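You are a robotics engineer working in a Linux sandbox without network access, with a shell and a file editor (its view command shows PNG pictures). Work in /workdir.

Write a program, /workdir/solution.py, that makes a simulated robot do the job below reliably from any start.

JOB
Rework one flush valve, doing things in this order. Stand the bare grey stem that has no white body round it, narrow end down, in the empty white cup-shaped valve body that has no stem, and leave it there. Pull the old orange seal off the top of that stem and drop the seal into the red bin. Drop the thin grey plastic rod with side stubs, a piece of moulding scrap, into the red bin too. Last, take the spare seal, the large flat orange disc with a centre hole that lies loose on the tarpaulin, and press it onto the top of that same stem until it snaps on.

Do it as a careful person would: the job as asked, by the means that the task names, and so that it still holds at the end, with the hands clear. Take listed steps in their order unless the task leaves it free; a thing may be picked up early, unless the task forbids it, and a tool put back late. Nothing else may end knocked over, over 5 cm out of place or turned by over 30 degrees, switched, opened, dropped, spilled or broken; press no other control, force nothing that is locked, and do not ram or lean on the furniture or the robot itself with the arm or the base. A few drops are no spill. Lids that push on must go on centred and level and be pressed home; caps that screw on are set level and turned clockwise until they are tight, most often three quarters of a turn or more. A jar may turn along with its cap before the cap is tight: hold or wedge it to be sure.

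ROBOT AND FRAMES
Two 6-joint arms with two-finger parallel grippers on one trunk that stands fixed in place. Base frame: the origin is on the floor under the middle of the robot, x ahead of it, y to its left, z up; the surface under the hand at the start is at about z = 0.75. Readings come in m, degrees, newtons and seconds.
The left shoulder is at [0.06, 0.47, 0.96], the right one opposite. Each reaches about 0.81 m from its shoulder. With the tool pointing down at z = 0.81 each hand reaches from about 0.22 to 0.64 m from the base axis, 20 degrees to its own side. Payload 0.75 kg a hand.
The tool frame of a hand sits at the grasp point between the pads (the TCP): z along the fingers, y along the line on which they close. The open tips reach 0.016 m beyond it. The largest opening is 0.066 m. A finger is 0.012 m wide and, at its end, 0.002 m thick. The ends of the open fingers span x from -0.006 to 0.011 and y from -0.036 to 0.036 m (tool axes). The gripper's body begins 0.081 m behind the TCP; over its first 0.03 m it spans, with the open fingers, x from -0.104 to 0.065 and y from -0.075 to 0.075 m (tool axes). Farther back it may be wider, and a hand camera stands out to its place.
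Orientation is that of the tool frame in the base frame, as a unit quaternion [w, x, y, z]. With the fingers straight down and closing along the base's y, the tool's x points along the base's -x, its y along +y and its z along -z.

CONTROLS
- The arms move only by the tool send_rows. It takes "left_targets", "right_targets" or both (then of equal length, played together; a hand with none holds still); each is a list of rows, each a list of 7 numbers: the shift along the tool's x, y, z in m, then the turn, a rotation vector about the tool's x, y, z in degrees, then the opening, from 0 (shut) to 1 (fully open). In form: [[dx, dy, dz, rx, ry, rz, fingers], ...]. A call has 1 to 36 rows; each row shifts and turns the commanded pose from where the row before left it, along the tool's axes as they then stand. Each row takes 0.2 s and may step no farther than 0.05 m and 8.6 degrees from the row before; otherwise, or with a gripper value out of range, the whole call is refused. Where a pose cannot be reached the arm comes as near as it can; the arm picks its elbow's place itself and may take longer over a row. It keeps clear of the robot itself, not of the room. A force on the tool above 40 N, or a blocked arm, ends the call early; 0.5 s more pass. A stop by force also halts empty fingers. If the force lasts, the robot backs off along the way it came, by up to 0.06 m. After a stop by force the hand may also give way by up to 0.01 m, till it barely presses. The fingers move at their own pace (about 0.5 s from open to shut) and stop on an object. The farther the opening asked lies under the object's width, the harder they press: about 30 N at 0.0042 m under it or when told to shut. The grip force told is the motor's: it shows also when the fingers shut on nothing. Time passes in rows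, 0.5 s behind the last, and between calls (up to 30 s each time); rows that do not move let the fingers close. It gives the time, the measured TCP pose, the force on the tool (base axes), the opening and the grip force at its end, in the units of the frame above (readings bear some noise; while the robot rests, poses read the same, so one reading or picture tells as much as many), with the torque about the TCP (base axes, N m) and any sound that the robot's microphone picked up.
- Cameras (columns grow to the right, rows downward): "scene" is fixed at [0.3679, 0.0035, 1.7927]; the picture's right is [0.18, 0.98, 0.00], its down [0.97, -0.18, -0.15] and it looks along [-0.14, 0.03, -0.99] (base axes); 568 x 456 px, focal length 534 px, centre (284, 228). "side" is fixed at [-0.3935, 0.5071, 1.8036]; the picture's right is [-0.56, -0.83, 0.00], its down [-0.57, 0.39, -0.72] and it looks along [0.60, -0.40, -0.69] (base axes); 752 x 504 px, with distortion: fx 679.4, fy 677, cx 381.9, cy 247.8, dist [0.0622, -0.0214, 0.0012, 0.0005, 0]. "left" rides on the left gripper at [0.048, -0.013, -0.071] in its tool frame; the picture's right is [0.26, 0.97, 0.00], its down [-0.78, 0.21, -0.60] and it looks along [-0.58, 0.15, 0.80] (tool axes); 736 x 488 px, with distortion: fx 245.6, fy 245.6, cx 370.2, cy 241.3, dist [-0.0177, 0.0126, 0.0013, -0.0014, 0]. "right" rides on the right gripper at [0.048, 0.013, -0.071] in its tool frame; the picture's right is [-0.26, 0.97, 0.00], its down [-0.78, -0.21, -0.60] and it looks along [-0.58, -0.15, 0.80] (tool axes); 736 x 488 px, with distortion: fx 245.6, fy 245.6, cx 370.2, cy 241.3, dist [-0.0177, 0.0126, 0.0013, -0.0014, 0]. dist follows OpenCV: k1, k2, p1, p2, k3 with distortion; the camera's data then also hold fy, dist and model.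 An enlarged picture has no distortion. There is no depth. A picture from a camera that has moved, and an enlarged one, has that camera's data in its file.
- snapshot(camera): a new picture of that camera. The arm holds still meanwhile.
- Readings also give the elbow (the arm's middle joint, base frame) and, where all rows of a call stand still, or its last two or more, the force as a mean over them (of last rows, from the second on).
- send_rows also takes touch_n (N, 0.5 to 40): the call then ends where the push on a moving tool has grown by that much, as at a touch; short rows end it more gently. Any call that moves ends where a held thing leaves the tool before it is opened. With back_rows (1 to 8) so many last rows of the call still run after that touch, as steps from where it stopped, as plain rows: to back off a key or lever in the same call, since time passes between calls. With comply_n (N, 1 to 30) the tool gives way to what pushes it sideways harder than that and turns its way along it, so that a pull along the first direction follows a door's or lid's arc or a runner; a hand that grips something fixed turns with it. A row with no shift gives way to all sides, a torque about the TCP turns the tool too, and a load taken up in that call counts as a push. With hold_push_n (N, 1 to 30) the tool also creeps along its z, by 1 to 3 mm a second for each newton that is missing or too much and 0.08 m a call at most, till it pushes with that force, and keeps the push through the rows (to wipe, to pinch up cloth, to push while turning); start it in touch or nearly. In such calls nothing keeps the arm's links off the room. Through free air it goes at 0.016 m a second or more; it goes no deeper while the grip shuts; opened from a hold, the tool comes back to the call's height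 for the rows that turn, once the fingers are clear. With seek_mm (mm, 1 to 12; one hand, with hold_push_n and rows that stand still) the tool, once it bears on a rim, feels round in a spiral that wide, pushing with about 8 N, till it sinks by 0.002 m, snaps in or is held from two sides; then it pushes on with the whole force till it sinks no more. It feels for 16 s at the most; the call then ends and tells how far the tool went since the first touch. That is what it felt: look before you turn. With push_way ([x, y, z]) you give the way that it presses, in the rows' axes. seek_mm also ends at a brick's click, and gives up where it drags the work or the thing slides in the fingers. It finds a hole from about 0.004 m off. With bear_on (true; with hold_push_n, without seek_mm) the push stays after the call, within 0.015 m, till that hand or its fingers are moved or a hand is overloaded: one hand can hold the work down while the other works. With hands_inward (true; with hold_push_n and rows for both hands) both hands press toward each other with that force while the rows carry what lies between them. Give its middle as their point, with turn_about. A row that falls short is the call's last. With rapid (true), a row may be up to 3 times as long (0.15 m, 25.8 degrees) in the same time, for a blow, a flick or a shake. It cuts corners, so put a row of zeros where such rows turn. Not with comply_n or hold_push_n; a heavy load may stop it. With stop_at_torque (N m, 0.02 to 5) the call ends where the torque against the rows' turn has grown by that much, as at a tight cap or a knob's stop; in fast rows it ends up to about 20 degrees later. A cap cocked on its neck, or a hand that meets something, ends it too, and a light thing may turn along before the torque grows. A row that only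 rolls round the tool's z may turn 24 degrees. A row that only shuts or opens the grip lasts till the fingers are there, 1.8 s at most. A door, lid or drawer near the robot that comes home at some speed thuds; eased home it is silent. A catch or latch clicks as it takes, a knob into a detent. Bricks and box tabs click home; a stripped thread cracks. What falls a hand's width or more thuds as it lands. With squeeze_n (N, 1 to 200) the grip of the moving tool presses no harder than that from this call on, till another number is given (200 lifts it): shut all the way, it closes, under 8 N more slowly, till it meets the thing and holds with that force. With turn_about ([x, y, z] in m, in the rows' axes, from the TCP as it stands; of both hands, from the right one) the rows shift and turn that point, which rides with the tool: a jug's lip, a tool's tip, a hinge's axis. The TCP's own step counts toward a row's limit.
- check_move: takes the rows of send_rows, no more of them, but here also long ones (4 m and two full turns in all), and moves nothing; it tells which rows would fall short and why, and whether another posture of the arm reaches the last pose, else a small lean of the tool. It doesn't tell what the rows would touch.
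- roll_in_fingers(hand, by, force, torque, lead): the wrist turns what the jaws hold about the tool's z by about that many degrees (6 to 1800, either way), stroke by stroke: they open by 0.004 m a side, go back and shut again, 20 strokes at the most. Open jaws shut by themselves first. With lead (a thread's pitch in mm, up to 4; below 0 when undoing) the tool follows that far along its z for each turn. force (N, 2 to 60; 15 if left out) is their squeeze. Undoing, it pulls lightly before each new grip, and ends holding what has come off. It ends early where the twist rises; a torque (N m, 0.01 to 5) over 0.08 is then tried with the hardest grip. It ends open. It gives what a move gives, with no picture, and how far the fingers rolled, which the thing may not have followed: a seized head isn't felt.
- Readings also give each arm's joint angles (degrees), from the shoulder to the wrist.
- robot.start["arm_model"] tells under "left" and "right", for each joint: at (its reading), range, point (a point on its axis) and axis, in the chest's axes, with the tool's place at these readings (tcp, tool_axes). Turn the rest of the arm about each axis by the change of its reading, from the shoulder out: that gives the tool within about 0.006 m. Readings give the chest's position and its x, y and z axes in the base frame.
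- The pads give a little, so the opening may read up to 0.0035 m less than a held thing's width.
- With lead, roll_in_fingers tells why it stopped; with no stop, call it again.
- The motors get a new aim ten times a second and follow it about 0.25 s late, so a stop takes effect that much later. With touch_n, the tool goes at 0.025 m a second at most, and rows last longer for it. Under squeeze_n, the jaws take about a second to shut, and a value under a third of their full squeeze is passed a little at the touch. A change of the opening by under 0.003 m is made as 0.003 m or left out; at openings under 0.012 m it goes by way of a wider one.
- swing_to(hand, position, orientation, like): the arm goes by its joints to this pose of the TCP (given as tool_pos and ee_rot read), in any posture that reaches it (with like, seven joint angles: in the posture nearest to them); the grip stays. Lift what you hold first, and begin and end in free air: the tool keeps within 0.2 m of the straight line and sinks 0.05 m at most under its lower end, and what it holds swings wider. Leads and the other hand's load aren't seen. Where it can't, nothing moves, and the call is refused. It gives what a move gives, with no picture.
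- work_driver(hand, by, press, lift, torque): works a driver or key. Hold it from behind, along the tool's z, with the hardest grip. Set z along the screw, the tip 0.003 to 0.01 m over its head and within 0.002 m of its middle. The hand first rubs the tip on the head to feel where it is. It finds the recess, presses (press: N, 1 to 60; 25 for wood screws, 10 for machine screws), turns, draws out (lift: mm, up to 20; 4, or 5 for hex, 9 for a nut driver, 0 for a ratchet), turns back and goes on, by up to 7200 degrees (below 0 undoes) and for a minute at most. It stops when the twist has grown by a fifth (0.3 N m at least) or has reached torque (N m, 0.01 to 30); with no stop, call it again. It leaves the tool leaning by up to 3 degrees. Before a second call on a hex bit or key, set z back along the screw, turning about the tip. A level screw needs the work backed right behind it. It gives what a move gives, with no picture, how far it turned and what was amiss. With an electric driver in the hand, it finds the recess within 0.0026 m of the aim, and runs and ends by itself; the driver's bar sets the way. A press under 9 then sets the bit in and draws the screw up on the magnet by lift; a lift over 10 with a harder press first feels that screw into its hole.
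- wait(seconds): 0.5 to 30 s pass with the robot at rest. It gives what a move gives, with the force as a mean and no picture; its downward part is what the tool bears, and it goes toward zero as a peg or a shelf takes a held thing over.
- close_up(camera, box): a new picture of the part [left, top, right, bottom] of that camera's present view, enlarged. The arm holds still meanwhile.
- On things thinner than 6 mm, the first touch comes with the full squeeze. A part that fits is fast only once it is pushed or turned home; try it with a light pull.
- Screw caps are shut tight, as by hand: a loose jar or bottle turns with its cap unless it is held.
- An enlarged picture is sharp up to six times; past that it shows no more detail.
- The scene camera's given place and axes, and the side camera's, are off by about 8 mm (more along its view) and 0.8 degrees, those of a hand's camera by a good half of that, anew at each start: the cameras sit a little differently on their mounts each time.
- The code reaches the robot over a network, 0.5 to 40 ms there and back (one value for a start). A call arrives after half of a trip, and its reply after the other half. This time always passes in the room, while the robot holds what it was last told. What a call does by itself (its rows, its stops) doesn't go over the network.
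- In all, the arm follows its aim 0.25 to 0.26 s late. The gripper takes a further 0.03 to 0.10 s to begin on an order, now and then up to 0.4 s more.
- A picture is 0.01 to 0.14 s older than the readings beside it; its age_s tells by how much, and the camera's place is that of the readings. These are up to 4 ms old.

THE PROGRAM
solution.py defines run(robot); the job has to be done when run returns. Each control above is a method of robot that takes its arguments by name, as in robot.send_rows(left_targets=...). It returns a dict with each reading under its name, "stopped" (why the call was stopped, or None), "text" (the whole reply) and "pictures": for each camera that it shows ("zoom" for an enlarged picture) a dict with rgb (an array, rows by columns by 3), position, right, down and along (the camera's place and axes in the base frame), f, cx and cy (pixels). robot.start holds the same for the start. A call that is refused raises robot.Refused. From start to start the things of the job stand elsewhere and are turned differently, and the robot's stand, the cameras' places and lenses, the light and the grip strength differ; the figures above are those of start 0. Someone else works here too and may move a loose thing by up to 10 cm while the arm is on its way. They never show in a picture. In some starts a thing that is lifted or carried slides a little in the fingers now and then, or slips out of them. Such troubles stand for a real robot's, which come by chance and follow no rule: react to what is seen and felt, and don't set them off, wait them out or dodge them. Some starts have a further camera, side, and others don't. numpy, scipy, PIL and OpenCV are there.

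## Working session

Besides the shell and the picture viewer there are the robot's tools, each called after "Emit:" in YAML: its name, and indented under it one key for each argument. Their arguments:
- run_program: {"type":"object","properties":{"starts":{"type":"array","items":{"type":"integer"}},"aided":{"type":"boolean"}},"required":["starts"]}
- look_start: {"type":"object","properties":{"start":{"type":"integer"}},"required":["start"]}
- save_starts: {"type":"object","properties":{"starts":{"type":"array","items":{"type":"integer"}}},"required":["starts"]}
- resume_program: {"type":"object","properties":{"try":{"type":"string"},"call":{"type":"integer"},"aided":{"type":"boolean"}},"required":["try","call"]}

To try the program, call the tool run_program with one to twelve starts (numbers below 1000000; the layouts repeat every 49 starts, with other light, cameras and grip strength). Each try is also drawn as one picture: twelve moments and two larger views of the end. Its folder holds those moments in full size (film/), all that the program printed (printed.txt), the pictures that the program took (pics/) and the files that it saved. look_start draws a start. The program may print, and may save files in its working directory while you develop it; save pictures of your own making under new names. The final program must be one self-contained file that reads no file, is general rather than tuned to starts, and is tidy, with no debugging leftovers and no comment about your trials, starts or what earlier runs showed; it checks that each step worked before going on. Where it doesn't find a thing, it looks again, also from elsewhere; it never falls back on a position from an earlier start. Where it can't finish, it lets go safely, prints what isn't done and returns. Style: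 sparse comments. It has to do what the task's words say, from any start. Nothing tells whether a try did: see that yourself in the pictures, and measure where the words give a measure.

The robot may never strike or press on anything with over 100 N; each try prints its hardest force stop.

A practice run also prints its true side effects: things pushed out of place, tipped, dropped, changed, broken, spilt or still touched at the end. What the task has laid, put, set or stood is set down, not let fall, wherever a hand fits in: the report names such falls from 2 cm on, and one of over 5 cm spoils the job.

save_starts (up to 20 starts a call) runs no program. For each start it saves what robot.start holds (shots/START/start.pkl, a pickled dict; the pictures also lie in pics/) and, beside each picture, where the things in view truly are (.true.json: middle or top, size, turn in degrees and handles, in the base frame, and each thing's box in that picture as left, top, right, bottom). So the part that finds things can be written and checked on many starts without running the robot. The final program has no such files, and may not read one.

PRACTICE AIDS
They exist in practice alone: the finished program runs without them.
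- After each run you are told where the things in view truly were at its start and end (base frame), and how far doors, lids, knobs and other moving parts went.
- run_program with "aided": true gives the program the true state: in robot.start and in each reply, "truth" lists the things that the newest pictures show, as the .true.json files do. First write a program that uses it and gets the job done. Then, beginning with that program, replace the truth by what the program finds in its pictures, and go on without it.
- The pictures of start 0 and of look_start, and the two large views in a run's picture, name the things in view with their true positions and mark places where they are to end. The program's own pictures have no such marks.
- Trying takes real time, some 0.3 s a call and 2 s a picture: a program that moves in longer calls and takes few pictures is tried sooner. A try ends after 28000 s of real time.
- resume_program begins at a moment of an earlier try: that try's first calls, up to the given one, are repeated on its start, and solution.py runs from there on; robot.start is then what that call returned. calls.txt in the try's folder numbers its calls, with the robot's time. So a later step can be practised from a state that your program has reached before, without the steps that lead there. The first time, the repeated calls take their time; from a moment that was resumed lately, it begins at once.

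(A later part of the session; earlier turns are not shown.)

```bash
cd /workdir && sed -n 1,380p src/e_job.py
```

```text
# ---------------------------------------------------------------- the job

CARRY_HEIGHT = TABLE + 0.385
SEAL_OVER_RIM = SEAL.height - CUP.height
FLOAT_UNDER_SEAL = 0.056
PEG_OVER_FLANGE = SEAL.height - FLANGE.height + SEAL_THICKNESS / 2
RESTING_OVER_PEG = 0.0015 + SEAL_THICKNESS / 2
SHALLOW = 0.008
LOOKOUTS = ((0.36, 0.22), (0.28, 0.1), (0.46, 0.36), (0.22, 0.36), (0.3, 0.55))
TRIES = 8


class Job:
    """The steps. Each can be begun again from wherever a trouble has left things."""

    def __init__(self, robot):
        self.link = Link(robot)
        self.left, self.right = Hand(self.link, "left"), Hand(self.link, "right")
        self.cameras = [name for name in ("scene", "side") if name in robot.start["pictures"]]
        self.seen, self.taken, self.troubles = {}, Counter(), 0
        self.valve = self.home = None
        self.load = self.held = self.grasp = None
        self.snapped = False

    # -- getting about

    def rise(self, hand, height=CLEAR_HEIGHT):
        """Go up to a clear height, drawing the arm in where it is too stretched for that."""
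        if hand.place[2] < height - 0.02:
            place = hand.place * FLAT + height * UP
            while hand.stretch(place, hand.axes) > STRETCH:
                place = place - 0.01 * bearing(hand.heading(place))
            hand.move(place + 0.01 * UP)

    def point_down(self, hand):
        """Bring a wrist that is bent past straight back to its usual posture."""
        if hand.past_straight:
            heading = hand.heading(hand.place)
            hand.move(hand.aim + max(0, 1.0 - hand.place[2]) * UP)
            hand.swing(hand.shoulder * FLAT + 0.42 * bearing(heading) + 1.1 * UP, tool(heading, 30))

    def park(self, hand):
        heading = -0.15 * np.sign(hand.shoulder[1])
        place = hand.shoulder * FLAT + 0.25 * bearing(heading) + (CARRY_HEIGHT + 0.01) * UP
        if norm(hand.aim - place) > 0.001:
            self.rise(hand)
            axes = self.carrying_axes(heading) if hand is self.left and self.load == "stem" else tool(heading, 5)
            hand.move(place, axes, step=0.04)

    def pitch_for(self, point, least=10):
        hand = self.left
        for pitch in range(least, 55, 5):
            axes = tool(hand.heading(point), pitch)
            if max(hand.stretch(point + 0.02 * UP - back * axes[:, 2], axes) for back in (0, 0.07)) < STRETCH:
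                break
        return pitch

    def enter(self, height):
        hand, grasp = self.left, self.grasp
        self.rise(hand)
        hand.move(grasp.entry + 0.01 * UP, grasp.axes)
        low = grasp.place + 0.03 * UP
        share = np.clip((height - 0.03) / (grasp.entry[2] - low[2]), 0, 1)
        hand.track(low + share * (grasp.entry - low), grasp.axes, np.clip(1.5 * grasp.clearance, 0.02, 0.04), 0.005)

    def leave(self):
        hand, grasp = self.left, self.grasp
        hand.ease()
        hand.track(hand.place + 0.03 * UP, grasp.axes, 0.008, 0.01)
        hand.track(grasp.entry, grasp.axes, np.clip(1.5 * grasp.clearance, 0.02, 0.04), 0.015)

    # -- finding things

    def find(self, name, view):
        if name == "bin":
            return find_bin(view)
        if name in ("stem", "bare stem", "cup"):
            return first(find_round(view, {"stem": SEAL, "bare stem": FLANGE, "cup": CUP}[name]))
        area = WIDE_BENCH if name in self.taken else BENCH
        if name == "sprue":
            things, radius = [rod for rod in find_rods(view, area) if rod.rank > 0.4], 0.012
        else:
            things, radius = find_round(view, SPARE, area), 0.035
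            things += find_round(view, SEAL) if "old seal" in self.taken else []
        for thing in things:
            thing.red = red_round(view, thing.centre, radius) * (thing.centre[2] < TABLE + 0.02)
            thing.binned = thing.red > 0.7
            thing.clutter = clutter_round(view, thing.centre) if name in self.taken else ()
        binned = [thing for thing in things if thing.binned and name in self.taken and name != "spare"]
        loose = [thing for thing in things if thing.red < (0.25 if name == "sprue" else 0.7)]
        if name != "sprue" and "spare" in self.seen:
            loose.sort(key=lambda disc: norm(disc.centre - self.seen["spare"].centre))
        return first(binned + (loose[1:] if name == "old seal" else loose))

    def views(self, roam):
        """Views of the bench; after repeated troubles the later viewpoints come first."""
        hand, points = self.left, list(self.cameras)
        if roam and not self.load:
            points += [np.array([x, y, 1.17]) for x, y in LOOKOUTS]
        skip = max(0, self.troubles - 1) % len(points) if roam else 0
        for point in points[skip:] + points[:skip]:
            if isinstance(point, str):
                self.park(hand)
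                yield View(self.link.snapshot(point))
            else:
                self.rise(hand)
                hand.move(point, tool(hand.heading(point), 12), step=0.04)
                yield hand.look()

    def glance(self, *names, roam=False):
        """The named things as the fixed cameras show them (None if not); roaming adds the hand's."""
        things = dict.fromkeys(names)
        for view in self.views(roam):
            for name in names:
                things[name] = things[name] or self.find(name, view)
                if things[name]:
                    self.seen[name] = things[name]
            if all(things.values()):
                break
        return list(things.values())

    def survey(self, *names):
        return [need(thing, f"the {name} can't be found")
                for name, thing in zip(names, self.glance(*names, roam=True))]

    def follow_valve(self):
        stem, = self.glance("bare stem")
        if stem and norm((stem.centre - self.valve) * FLAT) > 0.035:
            self.valve = stem.centre - (FLANGE.height - CUP.height) * UP

    def hover(self, part, guess, axes=None):
        """Look for the stem's top from just above it."""
        hand = self.left
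        axes = tool(hand.heading(guess), self.pitch_for(guess, 5)) if axes is None else axes
        self.rise(hand)
        hand.move(guess - 0.07 * axes[:, 2] + (0.02 + SEAL.height - part.height) * UP, axes)
        return hand.locate(part, guess, 0.045)

    def seated(self, part):
        """The stem's top, if the stem is seen to stand at full depth in the cup."""
        rise = (part.height - CUP.height) * UP
        top = self.hover(part, self.valve + rise)
        if not top:
            top = self.hover(part, self.survey("stem" if part is SEAL else "bare stem")[0].centre)
        rim = top and self.left.locate(CUP, top.centre - rise, 0.012, 0.3, tilt="known")
        if rim and norm(top.centre - rise - rim.centre) < 0.02:
            self.valve = top.centre - rise
            return top
        return None

    def valve_top(self, part):
        return need(self.seated(part), "the stem does not stand in the cup").centre

    # -- holding by a rim

    def note_held(self, centre, axis=UP):
        hand = self.left
        self.held = SimpleNamespace(offset=hand.axes.T @ (centre - hand.place), axis=hand.axes.T @ axis)

    def held_seal(self, span=0.012):
        """Look at the seal in the left hand and note how it lies in the fingers."""
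        hand, held = self.left, self.held
        need(hand.holding and hand.gap > 0.045, "the seal has left the fingers")
        found = need(hand.locate(SEAL, hand.place + hand.axes @ held.offset, span, 0.5, hand.axes @ held.axis, "free"),
                     "the seal is not seen in the fingers")
        self.note_held(found.centre, found.axis)
        return found

    def level_pose(self, centre, axes):
        """The tool pose, nearest to these axes, that holds the seal level at this centre."""
        axes = tilt_to(axes @ self.held.axis).T @ axes
        return centre - axes @ self.held.offset, axes

    def carrying_axes(self, heading):
        return self.level_pose(UP, tool(heading, degrees_between(self.held.axis, -UP)))[1]

    def grip_top(self, part, guess, axes, shallow=0.0):
        """Take the standing stem by the rim of its seal or flange, that much nearer to the fingertips."""
        hand = self.left
        hand.opening = 1
        found = need(self.hover(part, guess, axes), "the stem is not where it was")
        for back, slack in ((0.05, 0.002), (0.027, 0.0012)):
            hand.track(found.centre - axes @ (PAD + [0, 0, back]), axes, 0.015, slack)
            found = need(hand.locate(part, found.centre, 0.012), "the stem has moved")
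        hand.track(found.centre - axes @ (PAD + [0, 0, shallow]), axes, 0.006, 0.001 + 0.001 * UP)
        hand.fingers(0)
        self.note_held(found.centre)
        self.grasp = SimpleNamespace(place=hand.place, axes=axes, entry=hand.place + 0.05 * UP, clearance=0)
        need(0.05 < hand.gap < 0.061, "the stem is not in the fingers")
        return found.centre

    def let_go_top(self):
        """Open and draw back. A rim that lies deep is kept midway, as the back of a pad could lift it."""
        hand = self.left
        hand.ease()
        self.load = None
        hand.fingers(1)
        axes, floor = hand.axes, np.inf
        rim = hand.place + axes @ self.held.offset
        for _ in range(12 * (self.held.offset[2] < SHALLOW / 2)):
            found = hand.locate(SEAL, rim, 0.012, 0.35, tilt="known")
            if not found:
                break
            rim, floor = found.centre, min(floor, found.centre[2])
            _, aside, depth = axes.T @ (rim - hand.place)
            lifted = rim[2] - floor
            if depth > 0.012 and lifted < 0.002:
                break
            advance = lifted + 0.002 if lifted > 0.002 else -0.008 * (abs(aside) < 0.0012)
            hand.track(hand.place + axes @ [0, aside, advance], axes, 0.005, 0.0008 + 0.001 * UP)
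        hand.track(hand.place - 0.025 * axes[:, 2] + 0.01 * UP, axes, 0.008, 0.006)

    # -- the stem

    def stand_stem(self):
        if self.load:
            cup, = self.survey("cup")
            rim = self.look_at_cup(cup.centre)
        elif self.valve is not None and self.seated(SEAL):
            return
        else:
            rim = self.lift_stem()
        self.insert(rim)
        self.valve = rim
        self.let_go_top()
        self.valve_top(SEAL)

    def lift_stem(self):
        """Lift the stem clear of everything; returns the cup's rim."""
        hand = self.left
        stem, cup = (thing.centre for thing in self.survey("stem", "cup"))
        heading = hand.heading(stem)
        for pitch in range(self.pitch_for(stem + 0.015 * bearing(heading)), 60, 5):
            lifted = stem * FLAT + CARRY_HEIGHT * UP
            while hand.stretch(lifted, tool(heading, pitch)) > STRETCH:
                lifted = lifted - 0.01 * bearing(heading)
            passes = off_segment(cup, stem, lifted) > min(0.085, norm((cup - stem) * FLAT) - 0.005)
            if passes and hand.stretch(cup * FLAT + CARRY_HEIGHT * UP, tool(hand.heading(cup), pitch)) < STRETCH:
                break
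        rim, lean = self.look_at_cup(cup, pitch), hand.lean
        self.grip_top(SEAL, stem, tool(heading, pitch))
        self.load = "stem"
        self.grasp.entry = lifted
        hand.move(hand.place + 0.035 * UP, step=0.01)
        hand.move(lifted)
        again = self.look_at_cup(rim)
        if norm(again - rim) > 0.02:
            return again
        hand.lean = lean
        return rim

    def look_at_cup(self, guess, pitch=None):
        """The cup's rim, seen from above it or, with the stem in the hand, from beside it."""
        hand = self.left
        heading = hand.heading(guess)
        if self.load:
            axes = self.carrying_axes(heading)
            above = guess * FLAT + CARRY_HEIGHT * UP + 0.09 * bearing(heading + np.pi / 2)
        else:
            axes, above = tool(heading, pitch), guess * FLAT + CLEAR_HEIGHT * UP
        corners = guess + box_points((-0.045, 0.045), (-0.045, 0.045), (-0.11, 0))
        for back in np.arange(0, 0.25, 0.02):
            place = above - back * bearing(heading)
            view = hand.view(hand.picture, place, axes)
            if view.inside(view.project(corners)).all():
                break
        hand.move(place, axes)
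        rim = need(hand.locate(CUP, guess, 0.04, 0.5), "the cup is not where it was").centre
        if not self.load:
            hand.track(place + (rim - guess) * FLAT, axes, 0.03, 0.006)
            rim = need(hand.locate(CUP, rim, 0.012, 0.5), "the cup has moved").centre
        return rim

    def insert(self, rim):
        hand = self.left
        axes, seat = self.carrying_axes(hand.heading(rim)), rim + SEAL_OVER_RIM * UP
        hand.move(seat * FLAT + CARRY_HEIGHT * UP, axes)
        gripped = self.held.axis
        self.held_seal()
        if degrees_between(gripped, self.held.axis) < 3:
            self.held.axis = gripped
        place, axes = self.level_pose(seat, axes)
        hand.track(place + 0.14 * UP, axes, 0.015, 0.0015 + 0.005 * UP)
        hand.track(place + 0.04 * UP, axes, 0.015, 0.0015 + 0.005 * UP)
        free = hand.bear_down(place, axes, 6)
        for k in range(24):
            if hand.place[2] < place[2] + 0.005:
                break
            wobble = (0.002 + 0.0004 * k) * bearing(k * np.pi / 3)
            hand.nudge((place + wobble - hand.place) * FLAT - 0.002 * UP * (hand.force[2] < free + 10))
        need(hand.place[2] < place[2] + 0.005, "the stem does not go home in the cup")

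    # -- the old seal

    def slide_valve(self, part, top, spot):
        """Lead the cup along the table by the stem that stands in it."""
        hand = self.left
        axes = tool(hand.heading((top + spot) / 2), max(self.pitch_for(top), self.pitch_for(spot)))
        shift = (spot - self.grip_top(part, top, axes, SHALLOW)) * FLAT
        hand.track(hand.place + 0.003 * UP, axes, slack=0.002 - 0.001 * UP)
        hand.track(hand.place + shift, axes, 0.005, 0.002)
        self.valve = self.valve + shift
        hand.bear_down(hand.place - 0.003 * UP, axes, 3)
        self.let_go_top()
        return self.valve_top(part)

    def hold_float(self, top):
        hand = self.right
        heading = hand.heading(top)

        def pose(back):
            axes = tool(hand.heading(top), 82)
            return (top - FLOAT_UNDER_SEAL * UP - axes @ PAD
                    - back * (bearing(hand.heading(top)) - 0.3 * UP)), axes

        hand.move(top - 0.3 * bearing(heading) + 0.1 * UP, tool(heading, 35), step=0.04)
        hand.swing(*pose(0.15))
        hand.move(*pose(0.11))
        for back, span in ((0.075, 0.06), (0.05, 0.02), (0.038, 0.012)):
            found = need(hand.locate(SEAL_FROM_BELOW, top, span, 0.35), "the right hand can't see the stem")
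            need(abs((found.centre - top) @ hand.axes[:, 2]) < 0.006 + span / 3, "the stem is not where it was")
            top = found.centre
            hand.track(*pose(back), 0.012, 0.0015 + 0.006 * UP)
        hand.track(*pose(0.004), 0.007, 0.002 + 0.006 * UP)
        hand.fingers(0)
        need(0.047 < hand.gap < 0.056, "the right hand has missed the float")

    def withdraw_right(self):
        hand = self.right
        if hand.past_straight:
            back = -bearing(hand.heading(hand.place))
            hand.ease()
            hand.fingers(1)
            height = hand.place[2]
            for _ in range(6):
                hand.nudge(0.01 * back + np.clip(height + 0.004 - hand.place[2], 0, 0.012) * UP)
            hand.move(hand.aim + 0.07 * back + 0.06 * UP)
            self.point_down(hand)
        self.park(hand)

    def pull_seal(self):
        """The right hand holds the stem down while the left one pulls."""
        if "old seal" in self.taken:
            return
        left, right = self.left, self.right
        reject_bin, = self.survey("bin")
        spare, rod = self.glance("spare", "sprue")
        loose = [(spare.centre, 0.03)] if spare else []
        loose += [(rod.centre + s * rod.axis, 0.005) for s in np.linspace(-0.05, 0.05, 5)] if rod else []
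        top = self.valve_top(SEAL)
        spot = work_spot(Room(reject_bin, top), left, right, loose)
        if norm(spot - top) > 0.015:
            self.home = top if self.home is None else self.home
            top = self.slide_valve(SEAL, top, spot)
        self.hold_float(top)
        self.grip_top(SEAL, top, tool(left.heading(top), self.pitch_for(top)))
        self.link.heard, seal_start, float_start = "", left.place[2], right.place[2]
        try:
            right.nudge(-0.03 * UP)
            for _ in range(40):
                if "pop" in self.link.heard or left.place[2] - seal_start > 0.008:
                    break
                left.nudge(0.003 * UP)
                if right.place[2] > float_start + 0.001 and norm(right.force) < 34:
                    right.nudge(-0.006 * UP)
        finally:
            if "pop" in self.link.heard:
                self.load = "old seal"
                self.taken[self.load] += 1
        need(self.load, "the old seal does not come off")
        left.track(left.place + 0.03 * UP, left.axes, 0.01, 0.01)
        self.rise(left, CLEAR_HEIGHT + 0.03)
        self.withdraw_right()

    def slide_home(self):
        top = self.valve_top(FLANGE)
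        if self.home is not None and norm((top - self.home) * FLAT) > 0.018:
            top = self.slide_valve(FLANGE, top, self.home * FLAT + top[2] * UP)
```

```bash
cd /workdir && sed -n 380,680p src/e_job.py
```

```text
            top = self.slide_valve(FLANGE, top, self.home * FLAT + top[2] * UP)
            need(norm((top - self.home) * FLAT) < 0.03, "the valve is not back in its place")

    # -- the bin

    def drop_in_bin(self):
        hand, reject_bin = self.left, self.seen["bin"]
        towards = unit((hand.shoulder - reject_bin.centre) * FLAT)
        target = reject_bin.centre + 0.035 * towards + (BIN_SIZE[2] + 0.055) * UP
        for pitch in range(25, 60, 5):
            axes = tool(hand.heading(target), pitch)
            place = target - axes @ self.held.offset * FLAT
            if hand.stretch(place, axes) < STRETCH:
                break
        entry = place * FLAT + (CLEAR_HEIGHT + 0.02) * UP
        while hand.stretch(entry, axes) > STRETCH:
            entry = entry + 0.01 * towards
        self.rise(hand, CLEAR_HEIGHT + 0.02)
        hand.move(entry, axes)
        hand.move(place + 0.008 * UP)
        need(not bin_has_moved(View(self.link.snapshot("scene")), reject_bin), "the bin has moved")
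        need(hand.holding, "the fingers are empty")
        self.load = None
        hand.fingers(1)
        hand.move(entry + 0.02 * UP)

    def scrap(self, name, take):
        if self.troubles or not self.load:
            self.survey("bin")
        if not self.load:
            piece, = self.survey(name)
            if piece.binned:
                return
            take(name, piece)
        self.drop_in_bin()
        piece = self.find(name, first(self.views(roam=False)))
        need(not piece or piece.binned, f"the {name} has missed the bin")

    def bin_seal(self):
        self.scrap("old seal", self.take_seal)

    def bin_sprue(self):
        self.scrap("sprue", self.take_sprue)

    # -- flat things

    def pinch(self, name, place, centre):
        """Set the fingertips on the table, shut them on the thing between them and lift it out."""
        hand = self.left
        hand.bear_down(place, self.grasp.axes, 5)
        hand.ease(0)
        hand.fingers(0)
        self.grasp.place = hand.place
        self.note_held(centre)
        if hand.holding:
            self.load = name
            self.taken[name] += 1
        self.leave()
        need(hand.holding, f"the {name} is not in the fingers")

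    def let_go_flat(self):
        self.left.ease(0)
        self.load = None
        self.left.fingers(self.grasp.gap / FULL_GAP)
        self.leave()

    def locate_sprue(self, rod, span):
        hand = self.left
        view = hand.zoom(rod.centre, 0.06 + span)
        found = need(first(find_rods(view, around(rod.centre, 0.06 + span), rod.centre[2], 0.06)),
                     "the sprue is not where it was")
        found.axis = found.axis * np.sign(found.axis @ rod.axis)
        if found.length > 0.088:
            found.centre = view.place + (found.centre - view.place) * SPRUE_LENGTH / found.length
        else:
            found.centre = found.centre + found.axis * ((rod.centre - found.centre) @ found.axis)
        need(norm(found.centre - rod.centre) < span and degrees_between(found.axis, rod.axis) < 10,
             "the sprue has moved")
        return found

    def take_sprue(self, name, guess):
        hand = self.left
        stem, = self.glance("bare stem")
        place = guess.centre * FLAT + CLEAR_HEIGHT * UP
        while hand.stretch(place, tool(hand.heading(place), 0)) > STRETCH:
            place = place - 0.01 * bearing(hand.heading(place))
        hand.move(place, tool(hand.heading(place), 0))
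        rod = self.locate_sprue(guess, 0.045)
        shift = rod.centre - guess.centre
        room = Room(self.seen["bin"], stem.centre if stem else self.valve - shift, guess.clutter, shift)
        self.grasp = grasp = room.choose(hand, rod_grasps(rod, room))
        need(grasp.clearance > 0, "there is no room to take the sprue")
        hand.opening = grasp.gap / FULL_GAP
        self.enter(0.08)
        for height, span in ((0.035, 0.025), (0.018, 0.012)):
            rod = self.locate_sprue(rod, span)
            place = rod.centre + grasp.along - SPRUE_RADIUS * UP + grasp.offset
            hand.track(place + height * UP, grasp.axes, 0.012, 0.002 + 0.003 * UP)
        self.pinch(name, place, rod.centre)

    def take_seal(self, name, disc):
        """Take a loose seal from the table, or from the stem's top if it has fallen there."""
        hand, centre = self.left, disc.centre
        if centre[2] > TABLE + CUP.height:
            self.grip_top(SEAL, centre, tool(hand.heading(centre), self.pitch_for(centre)), SHALLOW)
            self.load = name
            self.leave()
            return
        self.follow_valve()
        above = self.valve + (SEAL_OVER_RIM + 0.06) * UP
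        pitches = [pitch for pitch in range(-10, 36, 5)
                   if pitch > 20 or hand.stretch(above, tool(hand.heading(above), pitch)) < STRETCH]
        room = Room(self.seen["bin"], self.valve, disc.clutter)
        self.grasp = grasp = room.choose(hand, disc_grasps(hand, centre, pitches))
        need(grasp.clearance > 0, f"there is no room to take the {name}")
        hand.opening = 1
        self.enter(0.12)
        for height, span, slack in ((0.06, 0.045, 0.003), (0.03, 0.015, 0.002), (0.016, 0.01, 0.001)):
            centre = need(hand.locate(SPARE, centre, span), f"the {name} is not where it was").centre
            place = centre - SPARE.height * UP + grasp.offset
            hand.track(place + height * UP, grasp.axes, 0.012, slack + 0.003 * UP)
        self.pinch(name, place, centre)

    # -- the spare seal

    def vantage(self, flange, height, share):
        """The nearest pose at this height from which that share of the flange shows past seal and fingers."""
        hand = self.left
        place, axes = self.level_pose(flange + height * UP, tool(hand.heading(flange), 0))
        view, fingers = hand.view(hand.picture, place, axes), finger_points(hand.gap)
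        clear = np.pad(np.ones(view.size[::-1] - 12, "f4"), 6)
        shapes = [fingers[side * fingers[:, 1] > 0] @ axes.T + place for side in (-1, 1)]
        for shape in (*shapes, flange + height * UP + circle(0.03, 24)):
            cv2.fillConvexPoly(clear, cv2.convexHull(view.project(shape).astype("i4")), 0)

        def cost(shift):
            shown = sample(clear, view.project(flange - shift + circle(0.026 + height / 10, 48))).mean()
            return norm(shift) + max(0, share - shown) + 5 * max(0, hand.stretch(place + shift, axes) - STRETCH)

        shifts = [far * bearing(k * np.pi / 18) for far in np.arange(0.02, 0.15, 0.005) for k in range(36)]
        return place + min(shifts, key=cost), axes

    def approach_peg(self):
        """Look at the bare stem past the held seal, from nearer each time."""
        hand, flange = self.left, self.valve + (FLANGE.height - CUP.height) * UP
        self.rise(hand, CLEAR_HEIGHT + 0.02)
        self.held_seal()
        hand.move(*self.vantage(flange, 0.095, 0.9))
        flange = need(hand.locate(FLANGE, flange, 0.04, 0.5), "the stem is not where it was").centre
        self.held_seal()
        for height, share, tilt in ((0.05, 0.85, "level"), (0.042, 0.62, "known")):
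            hand.track(*self.vantage(flange, height, share), 0.02, 0.003)
            flange = need(hand.locate(FLANGE, flange, 0.012, 0.55 * share, tilt=tilt), "the stem has moved").centre
        self.valve = flange - (FLANGE.height - CUP.height) * UP
        return flange + PEG_OVER_FLANGE * UP

    def press_on(self, peg):
        """Land the seal's hole on the peg and press once it is centred; False if it is upside down."""
        hand = self.left
        axes, drift, refusals = tool(hand.heading(peg), 0), np.zeros(3), 0
        for landing in range(15):
            for gap in (0.006, 0.003)[landing > 0:]:
                above = peg - drift + (RESTING_OVER_PEG + gap) * UP
                hand.track(*self.level_pose(above, axes), 0.012, 0.0006 + 0.0006 * UP)
                peg = need(find_peg(self.held_seal(0.003), peg[2]), "the peg is not seen under the seal").centre
            place, axes = self.level_pose(peg - drift + RESTING_OVER_PEG * UP, axes)
            free = hand.bear_down(place, axes, 6, until="snap")
            seal, miss = self.held_seal(0.003), np.zeros(3)
            if not has_sunk(seal):
                peg[2] = seal.centre[2] - RESTING_OVER_PEG
                under = find_peg(seal, peg[2])
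                miss = (seal.centre - under.centre) * FLAT if under else miss
                drift = np.clip(drift + 0.4 * miss, -0.001, 0.001)
            if norm(miss) < 0.0008:
                hand.push(free + 27 + 3 * refusals, "snap")
            hand.ease()
            if "snap" in self.link.heard:
                return True
            refusals += norm(miss) < 0.0008 and has_sunk(self.held_seal(0.003))
            if refusals and self.taken["spare"] > 1:
                return False
        raise Trouble("the spare seal does not snap on")

    def turn_over(self):
        """Take the seal off the peg with the hand leaning back, stand it on edge and lay it over."""
        hand, top = self.left, self.valve + SEAL_OVER_RIM * UP
        self.let_go_top()
        for swivel in np.radians(range(0, 121, 15)):
            axes = tool(hand.heading(top) + swivel, -35)
            if hand.reaches(top + 0.025 * UP - 0.07 * axes[:, 2], axes):
                break
        self.grip_top(SEAL, top, axes, SHALLOW)
        self.load = "spare"
        self.leave()
        self.grasp = Room(self.seen["bin"], top).choose(hand, disc_grasps(hand, top + 0.15 * bearing(0.5), [55]))
        need(self.grasp.clearance > 0, "there is no room to turn the spare seal over")
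        edge, heading = self.grasp.place - self.grasp.offset, self.grasp.heading

        def pose(angle):
            axes, a = tool(heading, min(55, 112 - angle / 2)), np.radians(angle)
            return edge + SEAL_RADIUS * (np.cos(a) * bearing(heading) + np.sin(a) * UP) - axes @ self.held.offset, axes

        self.enter(0.06)
        hand.bear_down(*pose(90), 5)
        edge = edge + hand.place - pose(90)[0] - 0.001 * UP
        for angle in range(105, 166, 15):
            hand.track(*pose(angle), 0.004, 0.003)
        self.let_go_flat()

    def fit_spare(self):
        if not self.snapped:
            if self.load:
                self.follow_valve()
            else:
                self.take_seal("spare", *self.survey("spare"))
            peg = self.approach_peg()
            self.link.heard = ""
            try:
                if not self.press_on(peg):
                    self.turn_over()
                    raise Trouble("the spare seal was upside down")
            finally:
                if "snap" in self.link.heard:
                    self.snapped, self.load = True, None
            self.let_go_top()
        self.valve_top(SEAL)

    # -- beginning, troubles and the end

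    def prepare(self):
        for hand in (self.right, self.left):
            hand.calibrate()
            self.park(hand)
            if hand.mount.fit < 0.8:
                hand.calibrate()

    def recover(self):
        """Get both hands clear; what the left one carries stays in it."""
        hand = self.left
        if not hand.holding or (self.load != "sprue" and hand.gap < 0.045):
            self.load = None
        hand.ease()
        self.point_down(hand)
        if hand.holding and not self.load and hand.place[2] > TABLE + CUP.height:
            self.let_go_top()
        if self.load == "stem":
            hand.track(hand.place * FLAT + CARRY_HEIGHT * UP, hand.axes, 0.015, 0.02)
        elif hand.place[2] < TABLE + SEAL.height:
            if not self.load and hand.holding:
                hand.fingers(1)
            if hand.place[2] < TABLE + FLANGE.height - 0.02 and norm((hand.place - self.grasp.place) * FLAT) < 0.17:
                self.leave()
            else:
                hand.track(hand.place + 0.05 * UP, hand.axes, 0.01, 0.01)
        self.rise(hand)
        if not self.load:
            hand.fingers(1)
        self.withdraw_right()

    def finish(self):
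        """Put back whatever is still in the hand and park."""
        hand = self.left
        if self.load:
            self.enter(0.03)
            hand.bear_down(self.grasp.place, self.grasp.axes, 4)
            if self.grasp.place[2] > TABLE + CUP.height:
                self.let_go_top()
            else:
                self.let_go_flat()
        self.park(hand)

    def attempt(self, step, troubled=False):
        for self.troubles in range(TRIES):
            try:
                if troubled or self.troubles:
                    self.recover()
                step()
                return True
            except Trouble as trouble:
                print(f"Trouble: {trouble}.")
        return False


def run(robot):
    job = Job(robot)
    steps = [("getting ready", job.prepare),
             ("standing the stem in its body", job.stand_stem),
             ("pulling the old seal off", job.pull_seal),
             ("dropping the old seal into the bin", job.bin_seal),
             ("sliding the valve back to its place", job.slide_home),
             ("dropping the sprue into the bin", job.bin_sprue),
             ("pressing the spare seal on", job.fit_spare)]
    while steps and job.attempt(steps[0][1]):
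        steps.pop(0)
    left_over = [name for name, _ in steps]
    if not job.attempt(job.finish, troubled=bool(steps)):
        left_over.append("taking the hands away")
    print("Not done: " + "; ".join(left_over) + "." if left_over else "Done.")
```

```bash
cd /workdir && cat src/d_plan.py && cat src/z_debug.py
```

```text
# ---------------------------------------------------------------- keeping clear

CLEAR_HEIGHT = 1.06
STAND_FRONT, STAND_TOP = 0.18, 0.825


def box_points(x, y, z):
    ranges = [np.linspace(low, high, int((high - low) / 0.025) + 2) for low, high in (x, y, z)]
    return np.array(list(product(*ranges)))


HAND_BODY = np.concatenate([
    box_points((-0.033, 0.033), (-0.076, 0.076), (-0.112, -0.068)),
    box_points((0.030, 0.065), (-0.028, 0.005), (-0.088, -0.060)),
    box_points((-0.112, -0.040), (-0.024, 0.024), (-0.148, -0.090)),
    box_points((-0.032, 0.032), (-0.032, 0.032), (-0.225, -0.112))])


def finger_points(gap):
    return np.array([(0.003 + x * width, side * (gap / 2 + thickness), z)
                     for x, side in product((-1, 1), repeat=2)
                     for z, width, thickness in ((TIP, 0.006, 0.002), (-0.006, 0.012, 0.011),
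                                                 (-0.03, 0.02, 0.022), (-0.058, 0.029, 0.028))])


def beyond(*overhangs):
    """Signed distance from a solid, given how far points lie outside each pair of its faces."""
    overhangs = np.array(overhangs)
    return np.linalg.norm(np.maximum(overhangs, 0), axis=0) + np.minimum(overhangs.max(0), 0)


def off_segment(points, a, b):
    points, a, b = points * FLAT, a * FLAT, b * FLAT
    share = np.clip((points - a) @ (b - a) / max((b - a) @ (b - a), 1e-9), 0, 1)
    return np.linalg.norm(points - a - share[..., None] * (b - a), axis=-1)


class Room:
    """What an arm has to keep clear of: the robot's stand, the bin, the valve and any clutter."""

    def __init__(self, reject_bin, valve, clutter=(), shift=np.zeros(3)):
        self.bin, self.bin_axes = reject_bin.centre + shift * FLAT, turn(reject_bin.yaw * UP)
        self.valve = valve + shift * FLAT
        clutter = [point + shift * FLAT for point in clutter if norm((point - valve) * FLAT) > 0.13]
        self.clutter = cKDTree(clutter) if clutter else None

    def off_bin(self, points):
        local = (points - self.bin) @ self.bin_axes
        return beyond(*(abs(local[..., k]) - BIN_SIZE[k] / 2 for k in (0, 1)), local[..., 2] - BIN_SIZE[2])

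    def distance(self, points):
        out, height = np.linalg.norm((points - self.valve) * FLAT, axis=-1), points[..., 2] - TABLE
        gaps = [self.off_bin(points), beyond(points[..., 0] - STAND_FRONT, points[..., 2] - STAND_TOP),
                beyond(out - 0.039, height - CUP.height), beyond(out - 0.03, height - 0.24)]
        if self.clutter:
            gaps.append(self.clutter.query(points)[0])
        return np.min(gaps, axis=0)

    def clearance(self, hand, place, axes, gap):
        """The hand's and forearm's least distance from things; -1 where the arm can't take the pose."""
        arm = posture(hand.shoulder, place, axes)
        if arm.stretch > STRETCH + 0.01 or not 20 < arm.bend < 118 or arm.twist > 70 or arm.roll > 145:
            return -1
        forearm = np.linspace(arm.wrist, arm.elbow, 12)
        body = np.r_[HAND_BODY, finger_points(gap)] @ axes.T + place
        return min(self.distance(body).min(), self.distance(forearm).min() - 0.033)

    def way_in(self, hand, place, axes, gap):
        """The best point at a clear height from which a straight move leads to the pose."""
        def worth(entry):
            least = min(self.clearance(hand, p, axes, gap) for p in np.linspace(place, entry, 7))
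            return min(least, 0.035) - 0.05 * norm((entry - place) * FLAT), least, entry

        above = place * FLAT + (CLEAR_HEIGHT - 0.02) * UP
        entries = [above] + [above + far * bearing(k * np.pi / 6)
                             for far in (0.05, 0.1, 0.16) for k in range(12)]
        return max(map(worth, entries), key=lambda option: option[0])[1:]

    def choose(self, hand, grasps):
        """The grasp that best joins ease (a low cost) with clearance, and its way in."""
        def worth(grasp):
            return 40 * min(grasp.clearance, 0.03) - grasp.cost - 3 * (grasp.clearance < 0.008)

        for grasp in grasps:
            grasp.clearance = self.clearance(hand, grasp.place, grasp.axes, grasp.gap)
        best = None
        for grasp in sorted(grasps, key=worth, reverse=True)[:25]:
            if best is not None and worth(grasp) <= worth(best):
                break
            least, grasp.entry = self.way_in(hand, grasp.place + 0.03 * UP, grasp.axes, grasp.gap)
            grasp.clearance = min(grasp.clearance, least)
            best = grasp if best is None else max(best, grasp, key=worth)
        best.worth = worth(best)
        return best


def table_grasp(point, heading, pitch, gap, cost):
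    """The pose in which the fingertips' lowest corners touch the table either side of a point."""
    axes, slope = tool(heading, pitch), np.sin(np.radians(pitch))
    offset = 0.002 * abs(slope) * UP - axes @ [PAD[0] + 0.003 * np.clip(10 * slope, -1, 1), 0, TIP]
    return SimpleNamespace(place=point * FLAT + TABLE * UP + offset, offset=offset, axes=axes, heading=heading,
                           gap=gap, cost=cost)


def disc_grasps(hand, centre, pitches):
    return [table_grasp(centre, hand.heading(centre) + np.radians(swivel), pitch, FULL_GAP,
                        (pitch / 22) ** 2 + abs(swivel) / 300)
            for swivel in range(-135, 136, 15) for pitch in pitches]


def rod_grasps(rod, room):
    """Grasps across the rod; one set askew swings it square as the fingers shut."""
    grasps = []
    for along, flip, skew, pitch in product((0, -0.02, 0.02, -0.034, 0.034), (0, np.pi),
                                            (0, -20, 20, -35, 35, -50, 50, -62, 62), range(-45, 46, 9)):
        spin = np.radians(skew)
        point = rod.centre + along * rod.axis
        ends = point + np.outer([-0.05 - along, 0.05 - along], turn(spin * UP) @ rod.axis)
        if skew and room.distance(ends).min() < 0.008:
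            continue
        heading = np.arctan2(rod.axis[1], rod.axis[0]) + flip + spin
        gap = min(FULL_GAP, (0.026 + 0.008 * abs(np.sin(spin))) / np.cos(spin))
        grasp = table_grasp(point, heading, pitch, gap,
                            (pitch / 50) ** 2 + (skew / 55) ** 2 + (along / 0.055) ** 2)
        grasp.along = along * rod.axis
        grasps.append(grasp)
    return grasps


def work_spot(room, left, right, loose):
    """The handiest place for the valve that both hands reach, past the loose things (point, radius)."""
    def cost(spot):
        reach = norm((spot - right.shoulder) * FLAT)
        total = norm(spot - room.valve) + 8 * max(0, reach - 0.725) + 8 * max(0, 0.6 - reach)
        total += 3 * max(0, norm((spot - left.shoulder) * FLAT) - 0.53) + 8 * max(0, 0.25 - spot[0])
        total += 3 * max(0, 0.14 - room.off_bin(spot * FLAT + TABLE * UP))
        brush = [0.05 + radius - off_segment(point, room.valve, spot) for point, radius in loose]
        crowd = [0.12 - norm((point - spot) * FLAT) for point, _ in loose]
        return total + (8 * max([0] + brush) + 0.7 * max([0] + crowd)) * (norm(spot - room.valve) > 0)

    return min((room.valve + far * bearing(k * np.pi / 18)
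                for far in np.arange(0, 0.22, 0.01) for k in range(36)), key=cost)


# ---- development tracing
np.set_printoptions(precision=4, suppress=True, linewidth=220)
TR = {}
def _t(h): return f"{h.link.readings['time']:6.1f} {h.side[0].upper()}"
def _mm(v): return np.round(np.asarray(v) * 1e3, 1)
_call = Link.call
def call(s, control, **k):
    o = _call(s, control, **k)
    for t in o.get("truth") or []: TR[t["name"]] = t
    for l in o["text"].split("\n"):
        if l.startswith("heard") or (o.get("stopped") and not l.startswith(("left", "right", "chest", "time"))): print(f"{s.readings['time']:6.1f}   TEXT call {s.robot.n}", l[:300])
    return o
Link.call = call
def wrap(cls, name, after):
    f = getattr(cls, name)
    def g(s, *a, **k):
        r = f(s, *a, **k); after(s, r, *a, **k); return r
    setattr(cls, name, g)
def truth(robot):
    o = robot.snapshot(camera=CAMS[-1])
    for t in o.get("truth") or []: TR[t["name"]] = t
    if o.get("truth"): print("         truth", *[f"{k}{TR[n]['centre']}/{TR[n]['tilt']}" for k, n in (("stem", "pull-out valve stem"), ("cup", "take-apart flush valve"), ("old", "orange seal"), ("spare", "spare seal"), ("rod", "plastic sprue")) if n in TR])
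def pname(p): return [k for k in ("SEAL", "SEAL_FROM_BELOW", "SPARE", "FLANGE", "CUP") if globals()[k] is p][0]
wrap(Hand, "locate", lambda s, r, part, guess, *a, **k: print(_t(s), "locate", pname(part), *((r.centre, "d", _mm(r.centre - guess), "n", np.degrees(r.axis[:2]).round(1), f"fit {r.fit:.2f}") if r else ("NONE", guess))))
wrap(Hand, "track", lambda s, r, place, *a, **k: print(_t(s), "track", place, "err", _mm(s.place - place), "off", _mm(s.aim - s.place), "F", s.force))
wrap(Hand, "fingers", lambda s, r, g: print(_t(s), "fingers", g, s.gap, s.place, "F", s.force))
LOUD = [0]
wrap(Hand, "nudge", lambda s, r, d, *a: LOUD[0] and print(_t(s), "   nudge", _mm(d), "at", _mm(s.place), "F", s.force))
def loud(cls, name):
    f = getattr(cls, name)
    def g(*a, **k):
        LOUD[0] += 1
        try: return f(*a, **k)
        finally: LOUD[0] -= 1
    setattr(cls, name, g)
loud(Hand, "push")
_hs = has_sunk
def has_sunk(seal):
    r = _hs(seal); r and print("          sunk")
    return r
_fp = find_peg
def find_peg(seal, z):
    r = _fp(seal, z)
    print("          peg", None if r is None else _mm(r.centre - seal.centre))
    return r
wrap(Hand, "bear_down", lambda s, r, c, *a, **k: print(_t(s), "bear", "at", _mm(s.place - c), "free", r, "F", s.force, "off", _mm(s.aim - s.place)))
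wrap(Hand, "ease", lambda s, r, *a: print(_t(s), "ease", s.place, "F", s.force))
wrap(Hand, "calibrate", lambda s, r: print(_t(s), "mount", s.mount.place, round(s.mount.fit, 2)))
wrap(Hand, "swing", lambda s, r, *a: print(_t(s), "swing", s.place, s.link.readings[s.side + "_joint angles"]))
wrap(Job, "glance", lambda s, r, *a, **k: print(_t(s.left), "glance", *[f"{n}{t and t.centre}" for n, t in zip(a, r)]))
wrap(Job, "vantage", lambda s, r, f, *a: print(_t(s.left), "vantage", _mm(r[0] + r[1] @ s.held.offset - f)))
wrap(Job, "let_go_top", lambda s, r, *a: print(_t(s.left), "let go"))
wrap(Job, "recover", lambda s, r: print(_t(s.left), "recovered at call", s.link.robot.n, "load", s.load))
wrap(Job, "locate_sprue", lambda s, r, rod, *a: print(_t(s.left), "sprue", r.centre, "d", _mm(r.centre - rod.centre), f"len {r.length:.4f} ang {degrees_between(r.axis, rod.axis):.1f}"))
wrap(Room, "choose", lambda s, r, h, *a: print(_t(h), "grasp", f"clear {r.clearance:.3f} cost {r.cost:.2f} gap {r.gap:.3f} z", r.axes[:, 2], "y", r.axes[:, 1], "entry", _mm(r.entry - r.place)))
if DEBUG_TRUTH:
    for _n in ("insert", "slide_valve", "hold_float", "withdraw_right", "seated", "leave", "recover", "turn_over"):
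        wrap(Job, _n, lambda s, r, *a, **k: truth(s.link.robot))
import pickle, base64, zlib, copy
CAMS = []
class Counted:
    def __init__(s, robot, n=0): s._r, s.n, s.start, s.Refused = robot, n, robot.start, robot.Refused
    def __getattr__(s, k):
        f = getattr(s._r, k)
        def g(**a):
            s.n += 1
            return f(**a)
        return g
def _state(job):
    def hand(h):
        d = {k: v for k, v in vars(h).items() if k != "link"}
        d["picture"] = dict(d["picture"], rgb=np.zeros(d["picture"]["rgb"].shape, "u1"))
        return d
    d = {k: hand(v) if isinstance(v, Hand) else v for k, v in vars(job).items() if k != "link"}
    d["readings"] = {k: v for k, v in job.link.readings.items() if k != "pictures"}
    return d
STEPS = ["prepare", "stand_stem", "pull_seal", "bin_seal", "slide_home", "bin_sprue", "fit_spare"]
def _save(job, name, file):
    open(f"state_{file}.txt", "w").write(f"RESUME = ({name!r}, {job.link.robot.n}, {base64.b64encode(zlib.compress(pickle.dumps(_state(job))))!r})\n")
DONE = []
def checkpoint(name):
    def after(job, r, *a, **k):
        CAMS[:] = job.cameras; DONE[:] = [name]
        print(f"== {name} done at call {job.link.robot.n}, {job.link.readings['time']:.0f} s")
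        _save(job, name, name)
    wrap(Job, name, after)
for _n in STEPS: checkpoint(_n)
wrap(Job, "recover", lambda job, r: _save(job, DONE[0], f"call{job.link.robot.n}"))
if "RESUME" in globals():
    DONE[:] = [RESUME[0]]
    def _init(job, robot):
        d = pickle.loads(zlib.decompress(base64.b64decode(RESUME[2])))
        job.link = Link(robot); job.link.readings = d.pop("readings")
        for k in ("left", "right"):
            h = Hand.__new__(Hand); vars(h).update(d[k], link=job.link); d[k] = h
        vars(job).update(d); job.taken = Counter(job.taken); CAMS[:] = job.cameras
    Job.__init__ = _init
    for _n in STEPS[:STEPS.index(RESUME[0]) + 1]: setattr(Job, _n, lambda s: None)
_run = run
def run(robot):
    import sys, traceback, builtins
    class Tee:
        def __init__(s): s.f = open("trace.txt", "w"); s.last = []
        def write(s, t): s.f.write(t); s.f.flush(); s.last.append(t)
        def flush(s): pass
    out, sys.stdout = sys.stdout, Tee()
    try: _run(Counted(robot, RESUME[1] if 'RESUME' in globals() else 0))
    except Exception: print(traceback.format_exc())
    finally:
        t, sys.stdout = sys.stdout, out
        L = "".join(t.last).strip().split("\n")
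        print("\n".join([l for l in L if l.startswith(("Trouble", "Not", "Done"))] + L[-1:])[-900:])
```

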